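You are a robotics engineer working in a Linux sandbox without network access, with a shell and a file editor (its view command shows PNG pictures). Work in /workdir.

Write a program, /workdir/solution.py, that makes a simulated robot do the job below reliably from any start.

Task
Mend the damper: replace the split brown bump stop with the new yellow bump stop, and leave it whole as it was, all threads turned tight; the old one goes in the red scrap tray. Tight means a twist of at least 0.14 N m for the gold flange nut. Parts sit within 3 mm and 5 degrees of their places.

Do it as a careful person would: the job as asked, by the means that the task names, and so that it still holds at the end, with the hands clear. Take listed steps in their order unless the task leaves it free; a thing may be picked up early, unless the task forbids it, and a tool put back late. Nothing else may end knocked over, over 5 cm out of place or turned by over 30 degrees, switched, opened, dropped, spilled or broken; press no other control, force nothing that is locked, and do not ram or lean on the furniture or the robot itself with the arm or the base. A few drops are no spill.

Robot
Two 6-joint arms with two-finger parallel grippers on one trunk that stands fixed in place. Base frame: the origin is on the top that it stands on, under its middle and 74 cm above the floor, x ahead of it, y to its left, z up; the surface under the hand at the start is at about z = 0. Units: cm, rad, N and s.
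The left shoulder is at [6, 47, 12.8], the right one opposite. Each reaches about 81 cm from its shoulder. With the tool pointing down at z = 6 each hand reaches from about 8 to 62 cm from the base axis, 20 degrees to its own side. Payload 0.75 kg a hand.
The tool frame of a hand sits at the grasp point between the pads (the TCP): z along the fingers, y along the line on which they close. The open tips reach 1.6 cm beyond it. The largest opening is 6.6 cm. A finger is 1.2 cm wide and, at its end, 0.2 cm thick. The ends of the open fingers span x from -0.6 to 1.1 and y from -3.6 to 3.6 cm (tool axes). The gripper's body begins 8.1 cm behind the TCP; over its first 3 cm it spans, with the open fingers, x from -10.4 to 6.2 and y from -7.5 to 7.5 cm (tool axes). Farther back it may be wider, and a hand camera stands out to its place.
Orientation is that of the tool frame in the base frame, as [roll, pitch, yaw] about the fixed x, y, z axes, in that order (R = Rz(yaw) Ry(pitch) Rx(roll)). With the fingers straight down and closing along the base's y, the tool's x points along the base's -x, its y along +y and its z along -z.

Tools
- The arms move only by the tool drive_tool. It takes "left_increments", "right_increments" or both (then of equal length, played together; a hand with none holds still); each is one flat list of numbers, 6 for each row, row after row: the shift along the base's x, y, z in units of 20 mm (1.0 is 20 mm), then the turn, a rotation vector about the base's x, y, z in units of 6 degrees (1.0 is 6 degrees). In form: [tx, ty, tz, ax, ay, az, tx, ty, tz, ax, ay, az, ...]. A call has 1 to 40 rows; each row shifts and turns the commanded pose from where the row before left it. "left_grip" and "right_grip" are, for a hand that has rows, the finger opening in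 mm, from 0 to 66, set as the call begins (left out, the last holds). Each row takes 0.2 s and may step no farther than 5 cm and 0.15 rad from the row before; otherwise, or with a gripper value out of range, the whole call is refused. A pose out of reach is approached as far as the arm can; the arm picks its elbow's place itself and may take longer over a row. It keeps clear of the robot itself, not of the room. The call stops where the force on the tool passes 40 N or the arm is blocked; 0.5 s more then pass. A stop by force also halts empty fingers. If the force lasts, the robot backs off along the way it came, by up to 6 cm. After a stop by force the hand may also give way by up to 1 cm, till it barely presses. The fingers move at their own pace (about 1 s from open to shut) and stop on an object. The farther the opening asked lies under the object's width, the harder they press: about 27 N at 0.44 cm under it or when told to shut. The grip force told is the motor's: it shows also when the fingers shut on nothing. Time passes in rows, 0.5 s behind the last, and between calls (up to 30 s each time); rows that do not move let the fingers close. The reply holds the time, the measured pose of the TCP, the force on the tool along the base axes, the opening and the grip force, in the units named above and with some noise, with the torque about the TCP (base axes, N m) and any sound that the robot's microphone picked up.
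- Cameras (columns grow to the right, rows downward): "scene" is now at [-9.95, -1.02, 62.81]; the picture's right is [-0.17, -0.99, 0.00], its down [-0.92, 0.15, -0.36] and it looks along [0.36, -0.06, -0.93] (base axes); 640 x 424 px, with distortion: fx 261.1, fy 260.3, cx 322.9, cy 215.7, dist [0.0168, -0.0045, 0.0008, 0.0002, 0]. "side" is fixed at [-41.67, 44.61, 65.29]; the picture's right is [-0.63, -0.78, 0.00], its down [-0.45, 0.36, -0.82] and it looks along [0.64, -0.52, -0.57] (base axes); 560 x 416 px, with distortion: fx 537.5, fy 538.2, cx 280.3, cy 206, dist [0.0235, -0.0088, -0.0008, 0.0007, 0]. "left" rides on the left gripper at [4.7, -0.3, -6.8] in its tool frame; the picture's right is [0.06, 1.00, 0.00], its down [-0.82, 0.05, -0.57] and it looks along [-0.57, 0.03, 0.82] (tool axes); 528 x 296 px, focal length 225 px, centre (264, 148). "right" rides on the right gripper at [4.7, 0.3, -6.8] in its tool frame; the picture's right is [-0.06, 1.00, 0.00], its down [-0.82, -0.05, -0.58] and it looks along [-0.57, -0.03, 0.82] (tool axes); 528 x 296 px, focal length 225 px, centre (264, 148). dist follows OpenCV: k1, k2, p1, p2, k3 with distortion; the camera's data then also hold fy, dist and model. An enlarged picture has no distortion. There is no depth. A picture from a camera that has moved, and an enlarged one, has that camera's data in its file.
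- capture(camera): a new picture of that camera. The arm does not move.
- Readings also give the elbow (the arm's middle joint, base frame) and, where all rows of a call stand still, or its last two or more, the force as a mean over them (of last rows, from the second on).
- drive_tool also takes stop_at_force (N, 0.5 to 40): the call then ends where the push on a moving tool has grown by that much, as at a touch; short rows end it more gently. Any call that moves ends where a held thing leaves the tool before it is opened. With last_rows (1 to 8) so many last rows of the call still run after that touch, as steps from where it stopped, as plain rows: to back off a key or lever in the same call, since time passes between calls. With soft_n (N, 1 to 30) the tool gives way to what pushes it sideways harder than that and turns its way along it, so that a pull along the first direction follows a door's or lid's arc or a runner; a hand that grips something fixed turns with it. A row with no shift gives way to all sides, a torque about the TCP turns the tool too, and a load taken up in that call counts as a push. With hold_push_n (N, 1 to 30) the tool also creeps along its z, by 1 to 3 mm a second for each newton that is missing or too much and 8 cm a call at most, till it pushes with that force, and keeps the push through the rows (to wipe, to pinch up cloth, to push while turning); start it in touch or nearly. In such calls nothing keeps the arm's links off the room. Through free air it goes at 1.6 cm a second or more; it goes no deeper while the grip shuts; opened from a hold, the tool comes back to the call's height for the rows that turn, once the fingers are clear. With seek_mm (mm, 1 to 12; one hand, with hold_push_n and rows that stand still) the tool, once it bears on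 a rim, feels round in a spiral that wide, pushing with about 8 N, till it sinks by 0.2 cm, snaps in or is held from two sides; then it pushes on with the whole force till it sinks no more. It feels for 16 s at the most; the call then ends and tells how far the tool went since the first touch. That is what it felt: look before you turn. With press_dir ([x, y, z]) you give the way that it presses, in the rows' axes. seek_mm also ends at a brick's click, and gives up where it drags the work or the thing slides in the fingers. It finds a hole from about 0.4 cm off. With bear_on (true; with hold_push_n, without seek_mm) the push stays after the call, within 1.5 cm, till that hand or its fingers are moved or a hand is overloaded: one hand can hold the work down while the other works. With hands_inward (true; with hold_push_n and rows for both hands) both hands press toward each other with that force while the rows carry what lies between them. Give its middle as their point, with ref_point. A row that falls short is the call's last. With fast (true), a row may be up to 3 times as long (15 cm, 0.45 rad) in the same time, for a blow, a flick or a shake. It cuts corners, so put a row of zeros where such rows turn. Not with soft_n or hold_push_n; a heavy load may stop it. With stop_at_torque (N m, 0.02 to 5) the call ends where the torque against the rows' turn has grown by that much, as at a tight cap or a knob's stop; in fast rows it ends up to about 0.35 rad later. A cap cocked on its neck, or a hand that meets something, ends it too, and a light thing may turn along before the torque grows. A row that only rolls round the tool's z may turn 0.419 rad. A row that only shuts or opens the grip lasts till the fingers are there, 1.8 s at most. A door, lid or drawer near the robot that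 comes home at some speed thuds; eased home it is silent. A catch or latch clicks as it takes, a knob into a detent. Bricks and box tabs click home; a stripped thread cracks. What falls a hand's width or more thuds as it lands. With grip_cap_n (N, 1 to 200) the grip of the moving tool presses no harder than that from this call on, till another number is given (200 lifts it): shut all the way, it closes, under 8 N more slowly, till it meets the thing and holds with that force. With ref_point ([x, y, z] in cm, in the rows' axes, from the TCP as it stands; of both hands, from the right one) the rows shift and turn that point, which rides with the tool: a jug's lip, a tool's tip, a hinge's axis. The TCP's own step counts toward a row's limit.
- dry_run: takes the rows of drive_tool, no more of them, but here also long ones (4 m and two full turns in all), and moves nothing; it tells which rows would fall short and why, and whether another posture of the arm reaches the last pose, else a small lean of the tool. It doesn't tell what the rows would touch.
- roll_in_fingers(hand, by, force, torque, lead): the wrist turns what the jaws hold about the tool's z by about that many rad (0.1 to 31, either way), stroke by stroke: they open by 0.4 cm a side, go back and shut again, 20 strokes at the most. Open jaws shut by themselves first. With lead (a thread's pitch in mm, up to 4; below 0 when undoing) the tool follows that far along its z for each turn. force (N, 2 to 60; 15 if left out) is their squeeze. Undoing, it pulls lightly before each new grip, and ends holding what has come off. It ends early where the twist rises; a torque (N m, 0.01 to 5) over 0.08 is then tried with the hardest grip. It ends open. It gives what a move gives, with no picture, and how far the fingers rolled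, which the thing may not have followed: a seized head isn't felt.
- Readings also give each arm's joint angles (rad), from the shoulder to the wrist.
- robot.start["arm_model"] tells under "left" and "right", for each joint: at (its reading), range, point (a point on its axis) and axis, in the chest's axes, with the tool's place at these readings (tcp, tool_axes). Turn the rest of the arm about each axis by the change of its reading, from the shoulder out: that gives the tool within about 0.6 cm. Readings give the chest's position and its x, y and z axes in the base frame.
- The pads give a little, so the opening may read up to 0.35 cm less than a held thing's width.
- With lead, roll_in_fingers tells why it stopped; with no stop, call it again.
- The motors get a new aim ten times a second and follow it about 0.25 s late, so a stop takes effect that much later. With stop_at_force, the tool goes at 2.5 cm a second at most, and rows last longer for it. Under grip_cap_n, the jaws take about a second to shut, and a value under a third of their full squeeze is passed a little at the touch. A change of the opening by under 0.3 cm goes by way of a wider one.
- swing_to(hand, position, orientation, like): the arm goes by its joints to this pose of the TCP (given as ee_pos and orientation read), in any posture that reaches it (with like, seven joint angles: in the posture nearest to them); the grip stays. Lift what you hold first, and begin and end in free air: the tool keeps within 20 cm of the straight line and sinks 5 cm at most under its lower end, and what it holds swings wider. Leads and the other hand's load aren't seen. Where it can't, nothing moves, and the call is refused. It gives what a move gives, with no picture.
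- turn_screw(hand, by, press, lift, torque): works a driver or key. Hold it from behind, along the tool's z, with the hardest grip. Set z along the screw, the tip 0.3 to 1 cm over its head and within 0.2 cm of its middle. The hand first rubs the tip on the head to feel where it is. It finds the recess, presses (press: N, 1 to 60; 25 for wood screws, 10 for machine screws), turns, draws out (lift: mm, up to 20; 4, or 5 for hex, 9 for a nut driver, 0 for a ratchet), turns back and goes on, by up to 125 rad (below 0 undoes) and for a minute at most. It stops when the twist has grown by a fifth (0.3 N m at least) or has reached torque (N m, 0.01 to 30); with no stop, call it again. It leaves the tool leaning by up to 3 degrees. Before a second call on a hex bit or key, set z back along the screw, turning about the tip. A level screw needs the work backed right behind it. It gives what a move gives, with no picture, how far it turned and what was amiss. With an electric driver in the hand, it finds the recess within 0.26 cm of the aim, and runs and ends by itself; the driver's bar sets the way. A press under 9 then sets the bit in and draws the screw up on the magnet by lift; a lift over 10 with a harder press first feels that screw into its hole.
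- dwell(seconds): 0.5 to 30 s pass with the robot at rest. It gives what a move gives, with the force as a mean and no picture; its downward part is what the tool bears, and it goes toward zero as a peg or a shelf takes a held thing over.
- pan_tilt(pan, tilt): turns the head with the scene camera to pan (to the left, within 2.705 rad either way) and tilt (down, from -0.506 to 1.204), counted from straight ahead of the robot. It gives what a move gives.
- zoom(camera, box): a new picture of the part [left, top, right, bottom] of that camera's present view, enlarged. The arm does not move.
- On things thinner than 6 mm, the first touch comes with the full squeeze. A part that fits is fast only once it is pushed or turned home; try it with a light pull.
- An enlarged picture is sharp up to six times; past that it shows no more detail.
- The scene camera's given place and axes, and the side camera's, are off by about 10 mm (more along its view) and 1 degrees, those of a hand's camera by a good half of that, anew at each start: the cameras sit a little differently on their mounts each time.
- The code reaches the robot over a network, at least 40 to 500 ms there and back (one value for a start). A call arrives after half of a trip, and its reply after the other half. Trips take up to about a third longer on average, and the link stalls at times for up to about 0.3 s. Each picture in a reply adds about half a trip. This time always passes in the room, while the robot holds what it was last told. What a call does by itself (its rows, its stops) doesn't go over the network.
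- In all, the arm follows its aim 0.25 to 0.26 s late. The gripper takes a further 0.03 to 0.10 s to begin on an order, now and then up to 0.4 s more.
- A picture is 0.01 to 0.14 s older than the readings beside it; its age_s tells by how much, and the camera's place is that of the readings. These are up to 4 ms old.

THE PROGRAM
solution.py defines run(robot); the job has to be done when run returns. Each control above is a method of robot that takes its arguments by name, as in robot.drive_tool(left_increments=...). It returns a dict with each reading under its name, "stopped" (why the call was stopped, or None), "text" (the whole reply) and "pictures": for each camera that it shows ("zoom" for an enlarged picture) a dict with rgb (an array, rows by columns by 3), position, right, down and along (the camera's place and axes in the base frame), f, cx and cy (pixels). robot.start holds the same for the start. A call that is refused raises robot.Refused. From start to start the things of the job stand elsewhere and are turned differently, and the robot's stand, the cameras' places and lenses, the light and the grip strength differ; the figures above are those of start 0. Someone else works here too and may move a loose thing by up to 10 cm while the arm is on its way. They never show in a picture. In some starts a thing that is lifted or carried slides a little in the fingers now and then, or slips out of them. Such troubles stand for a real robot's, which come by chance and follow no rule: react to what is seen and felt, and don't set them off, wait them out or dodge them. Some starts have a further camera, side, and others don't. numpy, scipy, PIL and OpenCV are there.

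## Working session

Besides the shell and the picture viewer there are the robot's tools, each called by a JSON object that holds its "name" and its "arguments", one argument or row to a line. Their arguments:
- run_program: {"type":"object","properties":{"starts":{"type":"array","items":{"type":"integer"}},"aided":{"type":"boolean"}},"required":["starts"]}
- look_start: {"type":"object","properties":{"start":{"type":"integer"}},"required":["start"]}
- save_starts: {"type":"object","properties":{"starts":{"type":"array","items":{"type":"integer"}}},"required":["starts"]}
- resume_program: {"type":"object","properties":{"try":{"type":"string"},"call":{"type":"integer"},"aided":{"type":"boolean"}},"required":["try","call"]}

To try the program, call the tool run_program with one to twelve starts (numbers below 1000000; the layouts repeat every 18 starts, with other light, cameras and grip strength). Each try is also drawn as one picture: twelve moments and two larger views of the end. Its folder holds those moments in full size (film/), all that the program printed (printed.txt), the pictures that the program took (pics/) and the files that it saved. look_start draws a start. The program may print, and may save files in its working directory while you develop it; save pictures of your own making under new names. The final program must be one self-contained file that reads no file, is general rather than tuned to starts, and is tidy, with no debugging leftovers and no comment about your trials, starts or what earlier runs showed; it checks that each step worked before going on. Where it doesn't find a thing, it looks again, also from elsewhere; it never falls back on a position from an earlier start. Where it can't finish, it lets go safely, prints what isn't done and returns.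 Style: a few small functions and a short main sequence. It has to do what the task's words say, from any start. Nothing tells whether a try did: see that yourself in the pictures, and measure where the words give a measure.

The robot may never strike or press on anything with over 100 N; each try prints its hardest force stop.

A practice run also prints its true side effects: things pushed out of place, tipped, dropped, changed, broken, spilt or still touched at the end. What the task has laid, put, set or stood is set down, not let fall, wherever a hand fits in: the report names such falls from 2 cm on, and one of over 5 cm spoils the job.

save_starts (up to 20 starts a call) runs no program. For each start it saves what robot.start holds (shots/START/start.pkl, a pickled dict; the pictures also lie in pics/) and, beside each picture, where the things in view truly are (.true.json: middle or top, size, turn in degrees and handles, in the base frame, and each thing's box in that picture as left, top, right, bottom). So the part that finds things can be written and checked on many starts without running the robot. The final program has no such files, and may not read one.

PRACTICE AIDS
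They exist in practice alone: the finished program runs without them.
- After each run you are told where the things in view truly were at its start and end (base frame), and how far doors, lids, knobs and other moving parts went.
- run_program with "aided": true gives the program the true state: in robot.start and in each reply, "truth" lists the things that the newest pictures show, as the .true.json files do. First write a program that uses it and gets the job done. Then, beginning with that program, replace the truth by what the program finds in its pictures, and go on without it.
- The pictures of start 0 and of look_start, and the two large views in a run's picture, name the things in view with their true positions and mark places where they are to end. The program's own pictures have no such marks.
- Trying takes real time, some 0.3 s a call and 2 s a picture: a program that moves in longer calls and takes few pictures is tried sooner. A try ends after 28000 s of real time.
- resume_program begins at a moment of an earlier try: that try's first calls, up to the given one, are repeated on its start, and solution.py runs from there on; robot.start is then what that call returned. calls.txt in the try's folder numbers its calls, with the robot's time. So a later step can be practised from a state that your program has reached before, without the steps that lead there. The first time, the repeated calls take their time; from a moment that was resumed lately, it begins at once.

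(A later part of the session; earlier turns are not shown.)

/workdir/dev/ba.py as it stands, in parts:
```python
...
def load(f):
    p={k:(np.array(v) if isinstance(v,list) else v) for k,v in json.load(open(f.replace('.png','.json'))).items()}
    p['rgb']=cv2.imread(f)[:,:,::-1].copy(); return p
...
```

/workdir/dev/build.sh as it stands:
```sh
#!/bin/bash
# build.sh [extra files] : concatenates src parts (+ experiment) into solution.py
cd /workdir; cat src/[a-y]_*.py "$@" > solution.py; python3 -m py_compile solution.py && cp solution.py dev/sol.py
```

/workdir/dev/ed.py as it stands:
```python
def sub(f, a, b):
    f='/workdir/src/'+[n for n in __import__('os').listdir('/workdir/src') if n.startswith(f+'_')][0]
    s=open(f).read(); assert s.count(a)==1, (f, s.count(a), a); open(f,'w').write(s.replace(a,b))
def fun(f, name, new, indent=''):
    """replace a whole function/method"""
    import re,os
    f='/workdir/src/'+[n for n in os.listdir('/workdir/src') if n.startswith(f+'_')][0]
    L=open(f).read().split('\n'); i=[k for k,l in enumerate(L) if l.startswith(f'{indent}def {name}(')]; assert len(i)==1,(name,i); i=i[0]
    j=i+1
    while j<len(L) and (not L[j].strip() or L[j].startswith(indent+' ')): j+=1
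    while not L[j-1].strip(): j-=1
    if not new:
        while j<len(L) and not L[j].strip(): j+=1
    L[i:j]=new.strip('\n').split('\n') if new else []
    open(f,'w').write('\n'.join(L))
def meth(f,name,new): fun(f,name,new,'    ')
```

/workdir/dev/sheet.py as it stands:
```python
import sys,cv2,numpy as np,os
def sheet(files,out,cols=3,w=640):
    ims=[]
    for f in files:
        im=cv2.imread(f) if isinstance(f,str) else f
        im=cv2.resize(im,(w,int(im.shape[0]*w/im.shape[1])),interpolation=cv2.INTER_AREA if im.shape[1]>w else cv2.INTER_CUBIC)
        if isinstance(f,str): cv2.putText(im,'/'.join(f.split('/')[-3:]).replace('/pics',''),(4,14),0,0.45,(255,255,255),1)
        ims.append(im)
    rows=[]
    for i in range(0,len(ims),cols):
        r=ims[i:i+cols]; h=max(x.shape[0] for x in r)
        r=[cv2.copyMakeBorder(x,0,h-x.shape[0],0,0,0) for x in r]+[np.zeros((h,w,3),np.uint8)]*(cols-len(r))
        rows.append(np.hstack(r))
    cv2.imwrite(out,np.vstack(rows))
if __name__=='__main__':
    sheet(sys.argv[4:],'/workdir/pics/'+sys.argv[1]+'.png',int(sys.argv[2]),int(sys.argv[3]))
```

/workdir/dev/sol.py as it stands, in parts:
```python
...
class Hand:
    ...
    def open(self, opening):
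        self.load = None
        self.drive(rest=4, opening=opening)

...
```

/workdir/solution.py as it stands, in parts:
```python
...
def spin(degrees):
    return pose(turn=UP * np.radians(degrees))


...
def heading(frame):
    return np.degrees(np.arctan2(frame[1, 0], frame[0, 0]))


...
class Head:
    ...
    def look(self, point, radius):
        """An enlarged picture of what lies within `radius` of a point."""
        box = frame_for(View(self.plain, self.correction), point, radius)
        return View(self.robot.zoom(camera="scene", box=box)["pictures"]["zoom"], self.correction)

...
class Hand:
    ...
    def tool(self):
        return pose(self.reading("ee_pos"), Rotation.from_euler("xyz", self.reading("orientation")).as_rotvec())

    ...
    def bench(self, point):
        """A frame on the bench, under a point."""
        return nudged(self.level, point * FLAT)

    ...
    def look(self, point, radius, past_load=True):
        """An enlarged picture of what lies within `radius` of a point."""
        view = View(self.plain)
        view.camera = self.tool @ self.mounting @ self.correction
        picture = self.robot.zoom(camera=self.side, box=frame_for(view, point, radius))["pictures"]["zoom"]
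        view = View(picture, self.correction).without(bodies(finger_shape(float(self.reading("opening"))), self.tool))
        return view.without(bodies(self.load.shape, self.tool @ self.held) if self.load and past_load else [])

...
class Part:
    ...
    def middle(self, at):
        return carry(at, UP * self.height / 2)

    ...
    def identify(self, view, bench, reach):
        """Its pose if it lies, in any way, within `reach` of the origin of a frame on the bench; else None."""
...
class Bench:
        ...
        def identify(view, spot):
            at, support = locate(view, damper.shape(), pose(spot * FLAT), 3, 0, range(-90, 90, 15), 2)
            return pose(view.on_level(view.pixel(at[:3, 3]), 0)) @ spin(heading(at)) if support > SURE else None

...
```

View /workdir/pics/a.png

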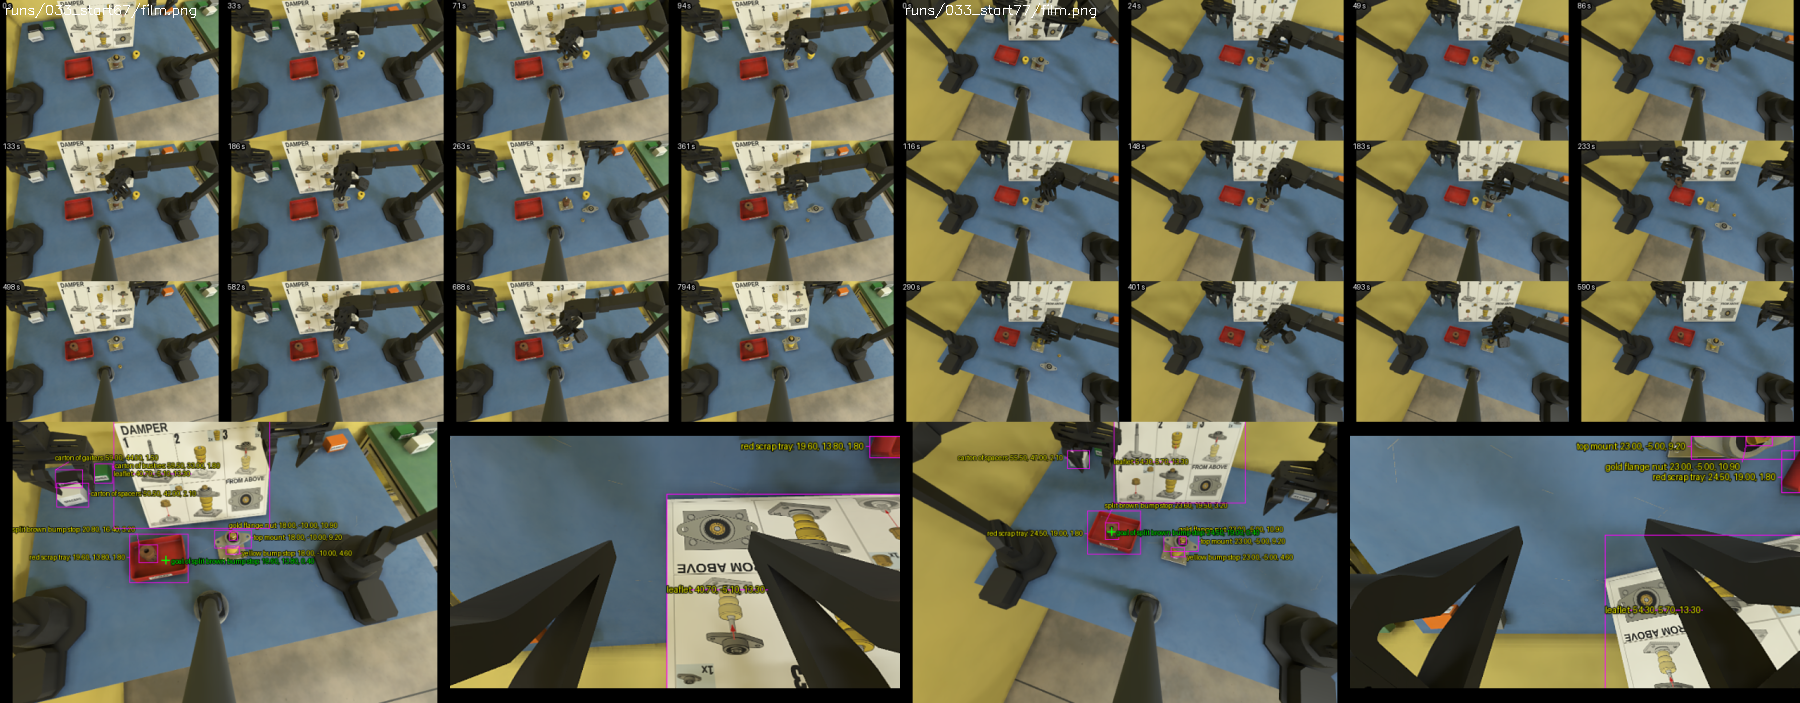

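View /workdir/pics/b.png

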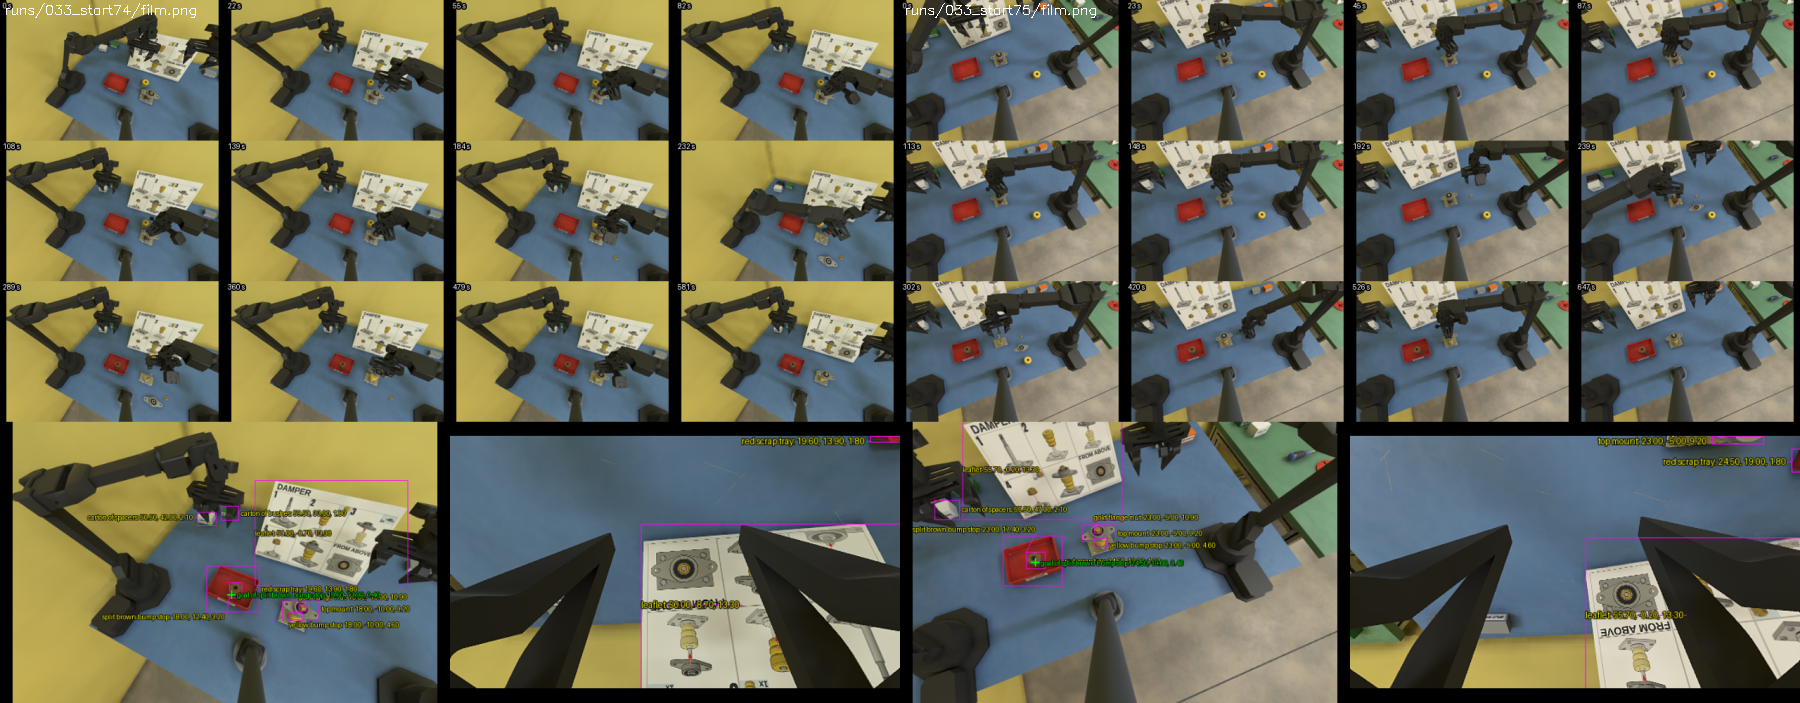

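```bash
cd /workdir && cat > dev/seq.py <<'E'
import sys,glob,json,os
for run in sys.argv[1:]:
    out=[]
    for f in sorted(glob.glob(run+'/pics/*zoom.json')):
        d=json.load(open(f)); p=d.get('position') or d.get('camera',{}).get('position')
        out.append(f"{os.path.basename(f)[:3]}:{'HEAD' if p[2]>55 else '%.0f,%.0f,%.0f'%tuple(p)}")
    print(run,' '.join(out))
E
python3 dev/seq.py runs/033_start74 runs/033_start77
```

```text
runs/033_start74 003:22,23,33 007:22,-23,32 008:HEAD 009:HEAD 013:13,-10,29 016:11,-10,29 019:HEAD 020:HEAD 021:HEAD 022:HEAD 027:13,-10,26 029:13,-10,23 030:13,-10,23 037:16,-6,19 047:16,-6,19 063:17,-6,20 066:17,-6,19 076:16,-6,20 086:16,-6,20 096:17,-6,20 108:16,-6,20 123:16,-6,20 130:HEAD 133:15,-21,17 135:15,-21,11 143:15,-21,14 147:26,-11,26 148:26,-11,26 149:26,-11,26 152:23,-10,21 154:23,-11,19 162:HEAD 167:11,-18,17 169:11,-17,12 176:11,-18,14 184:8,-1,22 188:9,0,22 191:12,-3,16 193:13,-4,13 201:12,13,18 202:12,13,18 204:12,13,13 211:10,13,15 214:HEAD 219:24,-7,21 222:23,-7,19 225:23,-7,17 235:11,-9,24 237:16,-14,24 238:HEAD 239:HEAD 245:41,-11,21 248:41,-10,19 251:41,-10,16 253:41,-10,13 263:14,-10,26 264:14,-10,26 269:14,-10,23 270:14,-10,23 272:14,-10,22 274:14,-10,20 277:14,-10,18 279:14,-10,16 281:14,-10,14 283:14,-10,13 285:14,-10,13 292:11,-10,23 293:11,-10,23 297:-0,-17,19 299:-0,-17,17 301:-0,-17,13 303:0,-17,10 308:13,-10,24 309:13,-10,24 313:13,-10,21 314:13,-10,21 316:13,-10,19 318:13,-10,17 320:13,-10,17 326:11,-10,23 327:11,-10,23 332:7,-23,18 334:7,-23,17 336:7,-23,13 338:7,-23,10 343:14,-10,23 344:14,-10,23 351:21,-6,20 352:21,-6,20 355:21,-6,20 357:21,-6,20 365:23,-8,20 379:23,-8,20 388:23,-8,20 398:23,-8,19 406:23,-8,19 415:23,-8,19 429:23,-8,19 432:23,-8,19 450:11,-9,22 451:11,-9,22
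runs/033_start77 003:22,23,33 007:22,-23,33 008:HEAD 009:HEAD 011:15,-7,29 014:15,-5,29 016:HEAD 017:HEAD 018:HEAD 019:HEAD 024:18,-5,26 028:18,-4,22 029:18,-4,22 036:21,-1,20 046:21,-1,20 062:22,-1,20 072:21,-1,20 082:21,-0,20 093:21,-1,20 103:22,-0,20 115:21,-1,20 121:HEAD 126:21,-16,18 128:22,-16,12 135:21,-16,14 140:16,-4,27 142:15,-4,26 143:15,-4,26 146:18,-5,23 148:18,-5,19 153:HEAD 158:6,-16,17 160:6,-15,13 167:6,-15,15 173:18,3,25 175:18,3,25 177:19,-0,18 181:20,-1,15 190:18,20,20 191:18,20,20 193:18,19,15 200:18,20,17 203:HEAD 207:23,-1,19 210:23,-1,19 213:23,-1,16 216:23,-1,12 223:18,-5,27 224:18,-5,27 233:18,-4,23 234:18,-4,23 236:18,-4,23 237:18,-4,23 239:18,-5,20 241:18,-5,18 244:18,-5,16 246:18,-5,13 248:18,-5,13 250:18,-5,13 257:16,-4,23 258:16,-4,23 262:6,-15,19 264:6,-15,18 266:6,-15,14 268:6,-15,11 274:18,-5,24 275:18,-5,24 283:18,-4,21 284:18,-4,21 286:18,-4,20 288:18,-4,18 290:18,-4,17 292:18,-4,17 299:15,-4,23 300:15,-4,23 304:22,-17,18 306:22,-16,17 308:21,-16,13 318:15,-5,24 320:20,-9,24 321:HEAD 322:HEAD 328:25,-19,18 330:25,-18,17 332:25,-18,14 334:25,-18,11 339:18,-5,24 340:18,-5,24 343:26,-1,21 344:26,-1,21 352:26,-1,21 353:26,-1,21 355:26,-2,20 357:26,-2,20 369:28,-4,20 378:28,-4,20 392:28,-4,20 400:28,-4,20 413:28,-4,20 422:28,-4,19 430:28,-3,19 448:16,-4,23 449:16,-4,23
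```

```bash
cd /workdir && A=runs/033_start74/pics; B=runs/033_start77/pics; python3 dev/sheet.py a 4 420 $A/214_zoom.png $A/222_zoom.png $A/225_zoom.png $A/238_zoom.png $B/203_zoom.png $B/306_zoom.png $B/308_zoom.png $B/321_zoom.png
```

```text
(no output)
```

View /workdir/pics/a.png

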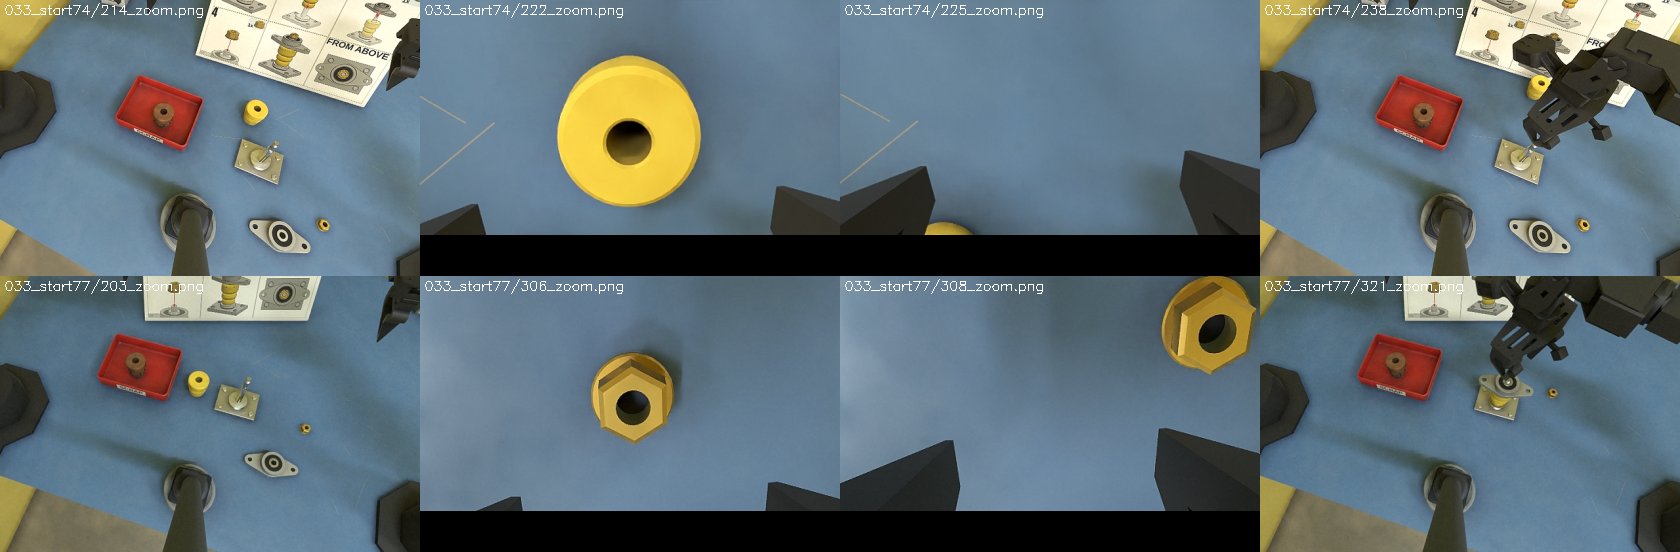

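```bash
cd /workdir && cp -r src dev/src_v4 && cp solution.py dev/plain_v4.py && python3 - <<'E'
import sys
sys.path.insert(0,'dev')
from ed import sub
sub('f','''        """Its pose if it lies, in any way, within `reach` of the origin of a frame on the bench; else None."""
''','''        """Its pose if it lies, in any way, within `reach` of the origin of a frame on the bench; else None.

        Of the turns at which it looks the same, this takes the one nearest to the frame's."""
''')
sub('f','''            yaws = range(0, 360 if tilt % 180 else self.period or 1, 10)
''','''            yaws = range(0, 360, 10) if tilt % 180 else range(-self.period // 2, self.period // 2 or 1, 10)
''')
sub('g','''        middle = part.middle(guess)
        part.at = part.identify(hand.look(middle, part.span + reach + 1), hand.bench(middle), reach)
''','''        middle = part.middle(guess)
        view = hand.look(middle, part.span + reach + 1)
        part.at = part.identify(view, hand.bench(middle) @ spin(heading(guess)), reach)
''')
sub('g','''                cost = abs(lean) + 50 * (abs(lean) > part.lean) + 1000 * max(0, abs(tool[2, 1]) - 0.12)
''','''                cost = abs(lean) + 50 * (abs(lean) > part.lean) + 1000 * max(0, abs(tool[2, 1]) - 0.12)
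                cost += 15 * (part is self.mount and yaw == 180)    # so that it goes back the way round it was
''')
E
diff -r dev/src_v4 src; dev/build.sh dev/trace.py
```

```text
diff -r dev/src_v4/f_parts.py src/f_parts.py
50c50,52
<         """Its pose if it lies, in any way, within `reach` of the origin of a frame on the bench; else None."""
---
>         """Its pose if it lies, in any way, within `reach` of the origin of a frame on the bench; else None.
> 
>         Of the turns at which it looks the same, this takes the one nearest to the frame's."""
53c55
<             yaws = range(0, 360 if tilt % 180 else self.period or 1, 10)
---
>             yaws = range(0, 360, 10) if tilt % 180 else range(-self.period // 2, self.period // 2 or 1, 10)
diff -r dev/src_v4/g_job.py src/g_job.py
113a114
>                 cost += 15 * (part is self.mount and yaw == 180)    # so that it goes back the way round it was
153c154,155
<         part.at = part.identify(hand.look(middle, part.span + reach + 1), hand.bench(middle), reach)
---
>         view = hand.look(middle, part.span + reach + 1)
>         part.at = part.identify(view, hand.bench(middle) @ spin(heading(guess)), reach)
```

{"name": "run_program", "arguments": {
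  "starts": [78,79,80,81,82,83,84,85,86,87,88,89],
  "aided": false
}}

```text
start 78: the program ran to its end; ended at 628 s after 459 calls; force stops 0; side effects: none; picture: runs/034_start78/film.png
truly, at the start (base frame, cm): yellow bump stop middle [26.8, -18.0, 2.8], turned -48.0 degrees; top mount middle [23.0, -10.0, 9.2], turned -90.0 degrees; gold flange nut middle [23.0, -10.0, 10.9], turned -90.0 degrees; split brown bump stop middle [23.0, -10.0, 4.6], turned -90.0 degrees; scrap top [24.5, 14.0, 0.4], turned -90.0 degrees; red scrap tray middle [24.5, 14.0, 1.8], turned -90.0 degrees; leaflet middle [49.1, -1.8, 13.3], turned -100.0 degrees
truly, at the end (base frame, cm): yellow bump stop middle [23.0, -10.0, 4.6], turned -17.0 degrees; top mount middle [23.0, -10.0, 9.2], turned -91.0 degrees; gold flange nut middle [23.0, -10.0, 10.9], turned 29.0 degrees; split brown bump stop middle [25.0, 15.0, 3.2], turned -46.0 degrees; scrap top [24.6, 13.9, 0.4], turned -90.0 degrees; red scrap tray middle [24.6, 13.9, 1.8], turned -90.0 degrees; leaflet middle [49.1, -1.8, 13.3], turned -100.0 degrees; carton of spacers middle [55.5, 42.0, 2.1], turned -83.0 degrees
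screw_on: the nut has slid in the fingers

start 79: the program ran to its end; ended at 577 s after 389 calls; force stops 0; side effects: none; picture: runs/034_start79/film.png
truly, at the start (base frame, cm): yellow bump stop middle [8.3, -9.6, 2.8], turned 75.0 degrees; top mount middle [18.0, -5.0, 9.2], turned -90.0 degrees; gold flange nut middle [18.0, -5.0, 10.9], turned -90.0 degrees; split brown bump stop middle [18.0, -5.0, 4.6], turned -90.0 degrees; scrap top [19.5, 19.0, 0.4], turned -90.0 degrees; leaflet middle [46.2, 7.5, 13.3], turned -90.0 degrees; red scrap tray middle [19.5, 19.0, 1.8], turned -90.0 degrees
truly, at the end (base frame, cm): yellow bump stop middle [18.0, -5.0, 4.6], turned 90.0 degrees; top mount middle [18.0, -5.0, 9.2], turned -90.0 degrees; gold flange nut middle [18.0, -5.0, 10.9], turned 78.0 degrees; split brown bump stop middle [19.5, 19.1, 3.2], turned -92.0 degrees; scrap top [19.5, 19.0, 0.4], turned -90.0 degrees; red scrap tray middle [19.5, 19.0, 1.8], turned -90.0 degrees; leaflet middle [46.2, 7.5, 13.3], turned -90.0 degrees; carton of spacers middle [50.5, 47.0, 2.1], turned -83.0 degrees; carton of bushes middle [59.5, 38.0, 1.8], turned -92.0 degrees

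start 80: the program ran to its end; ended at 657 s after 395 calls; force stops 0; side effects: none; picture: runs/034_start80/film.png
truly, at the start (base frame, cm): yellow bump stop middle [26.0, -14.4, 2.8], turned 147.0 degrees; top mount middle [23.0, -5.0, 9.2], turned -90.0 degrees; gold flange nut middle [23.0, -5.0, 10.9], turned -90.0 degrees; split brown bump stop middle [23.0, -5.0, 4.6], turned -90.0 degrees; scrap top [24.5, 19.0, 0.4], turned -90.0 degrees; leaflet middle [44.7, -2.7, 13.3], turned -93.0 degrees; red scrap tray middle [24.5, 19.0, 1.8], turned -90.0 degrees
truly, at the end (base frame, cm): yellow bump stop middle [23.0, -5.0, 4.6], turned 167.0 degrees; top mount middle [23.0, -5.0, 9.2], turned -91.0 degrees; gold flange nut middle [23.0, -5.0, 10.9], turned -117.0 degrees; split brown bump stop middle [23.1, 19.9, 3.2], turned -57.0 degrees; scrap top [24.5, 19.0, 0.4], turned -90.0 degrees; red scrap tray middle [24.5, 19.0, 1.8], turned -90.0 degrees; leaflet middle [44.7, -2.7, 13.3], turned -93.0 degrees; carton of spacers middle [55.5, 47.0, 2.1], turned -83.0 degrees

start 81: the program ran to its end; ended at 553 s after 388 calls; force stops 0; side effects: none; picture: runs/034_start81/film.png
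truly, at the start (base frame, cm): yellow bump stop middle [23.4, -17.3, 2.8], turned 62.0 degrees; top mount middle [18.0, -10.0, 9.2], turned -90.0 degrees; gold flange nut middle [18.0, -10.0, 10.9], turned -90.0 degrees; split brown bump stop middle [18.0, -10.0, 4.6], turned -90.0 degrees; scrap top [19.5, 14.0, 0.4], turned -90.0 degrees; leaflet middle [47.0, -5.9, 13.3], turned -98.0 degrees; red scrap tray middle [19.5, 14.0, 1.8], turned -90.0 degrees; carton of split pins middle [59.0, -52.0, 1.5], turned -94.0 degrees
truly, at the end (base frame, cm): yellow bump stop middle [18.0, -10.0, 4.6], turned 73.0 degrees; top mount middle [18.0, -10.0, 9.2], turned -91.0 degrees; gold flange nut middle [18.0, -10.0, 10.9], turned 74.0 degrees; split brown bump stop middle [16.7, 14.0, 3.2], turned -49.0 degrees; scrap top [19.6, 13.9, 0.4], turned -90.0 degrees; red scrap tray middle [19.6, 13.9, 1.8], turned -90.0 degrees; leaflet middle [47.0, -5.9, 13.3], turned -98.0 degrees; carton of spacers middle [50.5, 42.0, 2.1], turned -83.0 degrees; carton of bushes middle [59.5, 33.0, 1.8], turned -92.0 degrees

start 82: the program ran to its end; ended at 491 s after 310 calls; force stops 0; side effects: none; picture: runs/034_start82/film.png
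truly, at the start (base frame, cm): yellow bump stop middle [10.4, -15.0, 2.8], turned 145.0 degrees; top mount middle [23.0, -10.0, 9.2], turned -90.0 degrees; gold flange nut middle [23.0, -10.0, 10.9], turned -90.0 degrees; split brown bump stop middle [23.0, -10.0, 4.6], turned -90.0 degrees; scrap top [24.5, 14.0, 0.4], turned -90.0 degrees; leaflet middle [48.4, 0.3, 13.3], turned -92.0 degrees; red scrap tray middle [24.5, 14.0, 1.8], turned -90.0 degrees
truly, at the end (base frame, cm): yellow bump stop middle [10.4, -15.0, 2.8], turned 145.0 degrees; top mount middle [26.2, -34.9, 1.2], turned -67.0 degrees; gold flange nut middle [21.0, -26.4, 0.6], turned 112.0 degrees; split brown bump stop middle [2.8, 16.7, 2.8], turned -43.0 degrees; scrap top [24.3, 14.1, 0.4], turned -90.0 degrees; red scrap tray middle [24.3, 14.1, 1.8], turned -90.0 degrees; leaflet middle [48.4, 0.3, 13.3], turned -92.0 degrees; carton of spacers middle [55.5, 42.0, 2.1], turned -83.0 degrees
lay_aside: the mount slipped out of the fingers
scrap: something is in the way of the brown stop
scrap: the brown stop is not where it should be
scrap: the brown stop is not where it should be
scrap: the brown stop is not where it should be
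scrap: the brown stop is not where it should be
scrap: the brown stop is not where it should be
Not done: scrap (brown stop)
Not done: refit (yellow stop)
Not done: refit (mount)
Not done: screw on (nut)

start 83: the program ran to its end; ended at 870 s after 542 calls; force stops 0; side effects: none; picture: runs/034_start83/film.png
truly, at the start (base frame, cm): yellow bump stop middle [30.7, -11.2, 2.8], turned 124.0 degrees; top mount middle [23.0, 0.0, 9.2], turned -90.0 degrees; gold flange nut middle [23.0, 0.0, 10.9], turned -90.0 degrees; split brown bump stop middle [23.0, 0.0, 4.6], turned -90.0 degrees; scrap top [24.5, 24.0, 0.4], turned -90.0 degrees; leaflet middle [50.3, -4.1, 13.3], turned -93.0 degrees; red scrap tray middle [24.5, 24.0, 1.8], turned -90.0 degrees
truly, at the end (base frame, cm): yellow bump stop middle [23.0, 0.0, 4.6], turned 120.0 degrees; top mount middle [23.0, 0.0, 9.2], turned -91.0 degrees; gold flange nut middle [23.0, 0.0, 10.9], turned -170.0 degrees; split brown bump stop middle [24.1, 24.8, 3.2], turned -92.0 degrees; scrap top [24.5, 24.0, 0.4], turned -90.0 degrees; red scrap tray middle [24.5, 24.0, 1.8], turned -90.0 degrees; leaflet middle [50.3, -4.1, 13.3], turned -93.0 degrees
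refit: the yellow stop is not where it should be
screw_on: the nut has slid in the fingers

start 84: the program ran to its end; ended at 652 s after 395 calls; force stops 0; side effects: none; picture: runs/034_start84/film.png
truly, at the start (base frame, cm): yellow bump stop middle [7.2, -14.2, 2.8], turned 28.0 degrees; top mount middle [23.0, -10.0, 9.2], turned -90.0 degrees; gold flange nut middle [23.0, -10.0, 10.9], turned -90.0 degrees; split brown bump stop middle [23.0, -10.0, 4.6], turned -90.0 degrees; scrap top [24.5, 14.0, 0.4], turned -90.0 degrees; red scrap tray middle [24.5, 14.0, 1.8], turned -90.0 degrees; leaflet middle [46.3, -10.7, 13.3], turned -98.0 degrees
truly, at the end (base frame, cm): yellow bump stop middle [23.0, -10.0, 4.6], turned 41.0 degrees; top mount middle [23.0, -10.0, 9.2], turned -91.0 degrees; gold flange nut middle [23.0, -10.0, 10.9], turned 128.0 degrees; split brown bump stop middle [24.3, 14.2, 3.2], turned -48.0 degrees; scrap top [24.6, 13.9, 0.4], turned -90.0 degrees; red scrap tray middle [24.6, 13.9, 1.8], turned -90.0 degrees; leaflet middle [46.3, -10.7, 13.3], turned -98.0 degrees; carton of spacers middle [55.5, 42.0, 2.1], turned -83.0 degrees

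start 85: the program ran to its end; ended at 687 s after 524 calls; force stops 0; side effects: none; picture: runs/034_start85/film.png
truly, at the start (base frame, cm): yellow bump stop middle [21.1, -24.4, 2.8], turned 105.0 degrees; top mount middle [18.0, -10.0, 9.2], turned -90.0 degrees; gold flange nut middle [18.0, -10.0, 10.9], turned -90.0 degrees; split brown bump stop middle [18.0, -10.0, 4.6], turned -90.0 degrees; scrap top [19.5, 14.0, 0.4], turned -90.0 degrees; carton of spacers middle [50.5, 42.0, 2.1], turned -83.0 degrees; carton of gaiters middle [59.0, 44.0, 1.5], turned -87.0 degrees; carton of split pins middle [59.0, -52.0, 1.5], turned -94.0 degrees; carton of bushes middle [59.5, 33.0, 1.8], turned -92.0 degrees; carton of grommets middle [58.0, -63.5, 1.8], turned -85.0 degrees; leaflet middle [40.7, -5.1, 13.3], turned -93.0 degrees
truly, at the end (base frame, cm): yellow bump stop middle [21.1, -24.4, 2.8], turned 105.0 degrees; top mount middle [10.8, -22.7, 2.5], turned -22.0 degrees; gold flange nut middle [5.4, -18.5, 0.6], turned 148.0 degrees; split brown bump stop middle [18.0, -10.0, 4.6], turned -92.0 degrees; scrap top [19.5, 14.0, 0.4], turned -90.0 degrees; red scrap tray middle [19.5, 14.0, 1.8], turned -90.0 degrees; leaflet middle [40.7, -5.1, 13.3], turned -93.0 degrees; carton of spacers middle [50.5, 42.0, 2.1], turned -83.0 degrees; carton of bushes middle [59.5, 33.0, 1.8], turned -92.0 degrees; carton of gaiters middle [59.0, 44.0, 1.5], turned -87.0 degrees
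lay_aside: the mount slipped out of the fingers
lay_aside: the mount is nowhere to be seen
lay_aside: the mount is nowhere to be seen
lay_aside: the mount is nowhere to be seen
lay_aside: the mount is nowhere to be seen
lay_aside: the mount is nowhere to be seen
Not done: lay aside (mount)
Not done: scrap (brown stop)
Not done: refit (yellow stop)
Not done: refit (mount)
Not done: screw on (nut)

start 86: the program ran to its end; ended at 599 s after 420 calls; force stops 0; side effects: none; picture: runs/034_start86/film.png
truly, at the start (base frame, cm): yellow bump stop middle [14.4, -17.4, 2.8], turned 143.0 degrees; top mount middle [13.0, -5.0, 9.2], turned -90.0 degrees; gold flange nut middle [13.0, -5.0, 10.9], turned -90.0 degrees; split brown bump stop middle [13.0, -5.0, 4.6], turned -90.0 degrees; scrap top [14.5, 19.0, 0.4], turned -90.0 degrees; leaflet middle [42.8, 8.1, 13.3], turned -88.0 degrees; red scrap tray middle [14.5, 19.0, 1.8], turned -90.0 degrees; carton of bushes middle [54.5, 38.0, 1.8], turned -92.0 degrees; carton of spacers middle [45.5, 47.0, 2.1], turned -83.0 degrees
truly, at the end (base frame, cm): yellow bump stop middle [13.0, -5.0, 4.6], turned 145.0 degrees; top mount middle [13.0, -5.0, 9.2], turned -91.0 degrees; gold flange nut middle [13.0, -5.0, 10.9], turned -38.0 degrees; split brown bump stop middle [15.8, 17.9, 3.2], turned -92.0 degrees; scrap top [14.5, 18.9, 0.4], turned -90.0 degrees; leaflet middle [42.8, 8.1, 13.3], turned -88.0 degrees; red scrap tray middle [14.5, 18.9, 1.8], turned -90.0 degrees; carton of spacers middle [45.5, 47.0, 2.1], turned -83.0 degrees; carton of bushes middle [54.5, 38.0, 1.8], turned -92.0 degrees; carton of split pins middle [54.0, -47.0, 1.5], turned -94.0 degrees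; carton of gaiters middle [54.0, 49.0, 1.5], turned -87.0 degrees
screw_on: the nut is not where it should be

start 87: the program ran to its end; ended at 593 s after 410 calls; force stops 0; side effects: none; picture: runs/034_start87/film.png
truly, at the start (base frame, cm): yellow bump stop middle [14.1, -19.7, 2.8], turned 118.0 degrees; top mount middle [18.0, 0.0, 9.2], turned -90.0 degrees; gold flange nut middle [18.0, 0.0, 10.9], turned -90.0 degrees; split brown bump stop middle [18.0, 0.0, 4.6], turned -90.0 degrees; scrap top [19.5, 24.0, 0.4], turned -90.0 degrees; leaflet middle [50.7, 8.4, 13.3], turned -100.0 degrees; red scrap tray middle [19.5, 24.0, 1.8], turned -90.0 degrees
truly, at the end (base frame, cm): yellow bump stop middle [18.0, 0.0, 4.6], turned 115.0 degrees; top mount middle [18.0, 0.0, 9.2], turned -90.0 degrees; gold flange nut middle [18.0, 0.0, 10.9], turned 19.0 degrees; split brown bump stop middle [18.3, 26.5, 3.2], turned -135.0 degrees; scrap top [19.5, 24.0, 0.4], turned -90.0 degrees; red scrap tray middle [19.5, 24.0, 1.8], turned -90.0 degrees; leaflet middle [50.7, 8.4, 13.3], turned -100.0 degrees; carton of spacers middle [50.5, 52.0, 2.1], turned -83.0 degrees; carton of bushes middle [59.5, 43.0, 1.8], turned -92.0 degrees; carton of split pins middle [59.0, -42.0, 1.5], turned -94.0 degrees

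start 88: the program ran to its end; ended at 615 s after 413 calls; force stops 0; side effects: none; picture: runs/034_start88/film.png
truly, at the start (base frame, cm): yellow bump stop middle [9.1, -21.0, 2.8], turned -157.0 degrees; top mount middle [23.0, -5.0, 9.2], turned -90.0 degrees; gold flange nut middle [23.0, -5.0, 10.9], turned -90.0 degrees; split brown bump stop middle [23.0, -5.0, 4.6], turned -90.0 degrees; scrap top [24.5, 19.0, 0.4], turned -90.0 degrees; red scrap tray middle [24.5, 19.0, 1.8], turned -90.0 degrees; leaflet middle [53.3, -14.5, 13.3], turned -103.0 degrees
truly, at the end (base frame, cm): yellow bump stop middle [23.0, -5.0, 4.6], turned -161.0 degrees; top mount middle [23.0, -5.0, 9.2], turned -91.0 degrees; gold flange nut middle [23.0, -5.0, 10.9], turned 133.0 degrees; split brown bump stop middle [23.0, 19.2, 3.2], turned -72.0 degrees; scrap top [24.6, 18.9, 0.4], turned -90.0 degrees; red scrap tray middle [24.6, 18.9, 1.8], turned -90.0 degrees; leaflet middle [53.3, -14.5, 13.3], turned -103.0 degrees; carton of spacers middle [55.5, 47.0, 2.1], turned -83.0 degrees

start 89: the program ran to its end; ended at 548 s after 392 calls; force stops 0; side effects: none; picture: runs/034_start89/film.png
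truly, at the start (base frame, cm): yellow bump stop middle [21.6, -18.7, 2.8], turned 91.0 degrees; top mount middle [18.0, -10.0, 9.2], turned -90.0 degrees; gold flange nut middle [18.0, -10.0, 10.9], turned -90.0 degrees; split brown bump stop middle [18.0, -10.0, 4.6], turned -90.0 degrees; scrap top [19.5, 14.0, 0.4], turned -90.0 degrees; leaflet middle [45.4, -19.3, 13.3], turned -105.0 degrees; carton of spacers middle [50.5, 42.0, 2.1], turned -83.0 degrees; carton of gaiters middle [59.0, 44.0, 1.5], turned -87.0 degrees; carton of bushes middle [59.5, 33.0, 1.8], turned -92.0 degrees
truly, at the end (base frame, cm): yellow bump stop middle [18.0, -10.0, 4.6], turned 155.0 degrees; top mount middle [18.0, -10.0, 9.2], turned -91.0 degrees; gold flange nut middle [18.0, -10.0, 10.9], turned 131.0 degrees; split brown bump stop middle [20.7, 15.5, 3.2], turned -19.0 degrees; scrap top [19.6, 13.9, 0.4], turned -90.0 degrees; leaflet middle [45.4, -19.3, 13.3], turned -105.0 degrees; red scrap tray middle [19.6, 13.9, 1.8], turned -90.0 degrees; carton of spacers middle [50.5, 42.0, 2.1], turned -83.0 degrees; carton of bushes middle [59.5, 33.0, 1.8], turned -92.0 degrees
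```

```bash
cd /workdir; cat dev/trace.py; grep -n -i -E "trouble|scrap|slip|in the way" runs/034_start82/trace.txt | head -40; wc -l runs/034_start82/trace.txt
```

```text
# ---- dev tracing: wraps the finished classes
import pickle, time, traceback
np.set_printoptions(precision=2, suppress=True, linewidth=200)
def deg(g): return np.r_[g[:3], np.degrees(g[3:])]
def ps(at): return 'None' if at is None else f'{at[:3,3]} h{heading(at):.0f} s{slant(at):.0f}'
_S = dict(n=0, k=0, t=0, truth={}, job=None, cpu=time.process_time())
class _Robot:
    def __init__(self, robot): self._r, self.start, self.Refused = robot, robot.start, robot.Refused; self.note(robot.start)
    def note(self, r):
        _S['t'] = r.get('time', _S['t'])
        for t in r.get('truth', []) or []: _S['truth'][t['name']] = t
        if r.get('stopped'): log('STOP', r['stopped'][:110], r['left_ee_pos'], r['right_ee_pos'])
        for l in r.get('text', '').split('\n'):
            if 'sound' in l or 'heard' in l: log('SOUND', l)
    def __getattr__(self, k):
        f = getattr(self._r, k)
        def call(**a):
            if time.process_time() - _S['cpu'] > 3: log('SLOW', round(time.process_time() - _S['cpu'], 1))
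            r = f(**a); _S['n'] += 1; self.note(r); _S['cpu'] = time.process_time(); return r
        return call
_log = open('trace.txt', 'w', buffering=1)
def log(*a): print(f"[{_S['n']} {_S['t']:.0f}s]", *a, file=_log)
def tr(): return {k.split()[-3 if 'bump' in k else -1]: (t['centre'], t['yaw'], t['tilt']) for k, t in _S['truth'].items() if any(w in k for w in ('nut', 'mount', 'bump'))}
def _show(view, shape, at, s, g=None):
    _S['k'] += 1
    im = view.rgb[:, :, ::-1].copy()
    for u in view.edges(shape, at)[1]: cv2.circle(im, tuple((u * 16).astype(int)), 12, (255, 0, 255), -1, shift=4)
    cv2.putText(im, f"{_S['k']} {s:.2f}", (4, im.shape[0] - 6), 0, .6, (255, 255, 255), 2); cv2.imwrite(f"fit_{_S['k']:03d}.jpg", im)
    log(f"   fit{_S['k']} {getattr(shape, '__name__', '')[:5]} {s:.2f}", deg(gap(g, at)) if g is not None else ps(at))
_refine = refine
def refine(view, shape, guess, *a, **k):
    at, s = _refine(view, shape, guess, *a, **k)
    if not _S.get('in'): _show(view, shape, at, s)
    return at, s
_locate = locate
def locate(view, shape, guess, *a, **k):
    _S['in'] = 1; at, s = _locate(view, shape, guess, *a, **k); _S['in'] = 0
    _show(view, shape, at, s, guess)
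    d = _S['job'].damper
    pickle.dump(dict(k=_S['k'], name=shape.__name__, png=cv2.imencode('.png', view.rgb)[1], hidden=np.packbits(view.hidden), camera=view.camera, focal=view.focal, middle=view.middle,
                     guess=guess, a=a, kw=k, at=at, s=s, parts=[(p.name, p.place) for p in d.parts], without=_S.get('without')), open(f"fit_{_S['k']:03d}.pkl", 'wb'))
    return at, s
_dfit = Damper.fit
def _df(self, view, frame, reach, tilt, without):
    _S['without'] = without and without.name; return _dfit(self, view, frame, reach, tilt, without)
Damper.fit = _df
_tinted = tinted
def tinted(view, body, colour, *a):
    r = _tinted(view, body, colour, *a)
    if not r: log('   NOT TINTED', colour)
    return r
def _wrap(cls, name, after=None):
    f = getattr(cls, name)
    def g(self, *a, **k):
        what = ' '.join(getattr(x, 'name', None) or getattr(x, 'side', None) or '' for x in a)
        if after is None: log('>', name, what)
        try: r = f(self, *a, **k)
        except Trouble as e: log('TROUBLE in', name, what, e); raise
        if after: log('  ', name, what, *after(self, r, *a))
        return r
    g.__name__ = name
    setattr(cls, name, g)
for _n in 'find_damper lift set_down ease_over fetch take_off put_on over_nut unscrew start_nut tighten look_around lay_aside scrap refit screw_on draw_back straighten'.split():
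    if hasattr(Job, _n): _wrap(Job, _n)
_wrap(Job, 'find', lambda s, r, p: (ps(p.at), tr()))
_wrap(Job, 'survey', lambda s, r, h, p, *a: (ps(p.at), tr()))
_wrap(Job, 'find_tray', lambda s, r: (ps(s.tray),))
_wrap(Job, 'tray_floor', lambda s, r, h: (ps(r),))
_wrap(Damper, 'recheck', lambda s, r, h, p: ([q.name for q in s.parts], tr()))
_wrap(Job, 'grip_nut', lambda s, r, w: (round(s.nut.place[2, 3], 2), round(heading(s.nut.place)), 'open', s.right.reading('opening'), s.right.reading('gripper_force'), 'q7', round(s.right.wrist, 2), tr().get('nut', '')))
_wrap(Job, 'stroke', lambda s, r, w: (round(s.right.twist, 3), s.right.reading('wrist_force'), 'open', s.right.reading('opening')))
_wrap(Job, 'choose_grasp', lambda s, r, h, p, at: (deg(gap(DOWN, at @ r[0])), round(r[1])))
_wrap(Job, 'choose_rest', lambda s, r, h, *a: (ps(r), 'tool', deg(gap(DOWN, r @ inv(h.held)))))
_wrap(Job, 'free_spot', lambda s, r, h: (r[:3, 3],))
_wrap(Hand, 'press', lambda s, r, *a: (round(r, 2), 'z', round(s.tool[2, 3], 2), s.reading('wrist_force'), *((deg(gap(np.eye(4), inv(_S['job'].damper.frames[s]) @ s.tool @ s.held)),) if s.load else ())))
_wrap(Hand, 'check_load', lambda s, r: (r, deg(gap(np.eye(4), DOWN @ s.held)),))
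_wrap(Hand, 'close_on', lambda s, r, *a: (s.reading('opening'), s.reading('gripper_force'), deg(gap(np.eye(4), DOWN @ s.held))))
_wrap(Damper, 'inspect', lambda s, r, h, p, *a: (round(p.place[2, 3], 2), round(heading(p.place), 1)))
_roll = Hand.roll
def _r(self, angle, **k):
    r = _roll(self, angle, **k)
    if 0 < angle < .1: log('   step', round(self.wrist, 2), round(self.twist, 3), self.reading('opening'))
    return r
Hand.roll = _r
_init = Job.__init__
def _i(self, robot): _init(self, robot); _S['job'] = self
Job.__init__ = _i
_run = run
def run(robot):
    try: _run(_Robot(robot))
    except Exception: log(traceback.format_exc()); print(traceback.format_exc()[-600:])
95:[129 195s] TROUBLE in take_off right mount the mount slipped out of the fingers
96:[129 195s] TROUBLE in lay_aside mount the mount slipped out of the fingers
131:[172 254s] > scrap brown stop
152:[197 297s] TROUBLE in set_down left  something is in the way of the brown stop
153:[197 297s] TROUBLE in scrap brown stop something is in the way of the brown stop
197:[221 337s] > scrap brown stop
209:[229 350s] TROUBLE in survey left brown stop   the brown stop is not where it should be
210:[229 350s] TROUBLE in lift left brown stop the brown stop is not where it should be
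211:[229 350s] TROUBLE in fetch left brown stop the brown stop is not where it should be
212:[229 350s] TROUBLE in scrap brown stop the brown stop is not where it should be
243:[240 370s] > scrap brown stop
255:[248 382s] TROUBLE in survey left brown stop   the brown stop is not where it should be
256:[248 382s] TROUBLE in lift left brown stop the brown stop is not where it should be
257:[248 382s] TROUBLE in fetch left brown stop the brown stop is not where it should be
258:[248 382s] TROUBLE in scrap brown stop the brown stop is not where it should be
289:[259 402s] > scrap brown stop
301:[267 415s] TROUBLE in survey left brown stop   the brown stop is not where it should be
302:[267 415s] TROUBLE in lift left brown stop the brown stop is not where it should be
303:[267 415s] TROUBLE in fetch left brown stop the brown stop is not where it should be
304:[267 415s] TROUBLE in scrap brown stop the brown stop is not where it should be
335:[278 435s] > scrap brown stop
347:[286 448s] TROUBLE in survey left brown stop   the brown stop is not where it should be
348:[286 448s] TROUBLE in lift left brown stop the brown stop is not where it should be
349:[286 448s] TROUBLE in fetch left brown stop the brown stop is not where it should be
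350:[286 448s] TROUBLE in scrap brown stop the brown stop is not where it should be
381:[297 468s] > scrap brown stop
393:[305 480s] TROUBLE in survey left brown stop   the brown stop is not where it should be
394:[305 480s] TROUBLE in lift left brown stop the brown stop is not where it should be
395:[305 480s] TROUBLE in fetch left brown stop the brown stop is not where it should be
396:[305 480s] TROUBLE in scrap brown stop the brown stop is not where it should be
397 runs/034_start82/trace.txt
```

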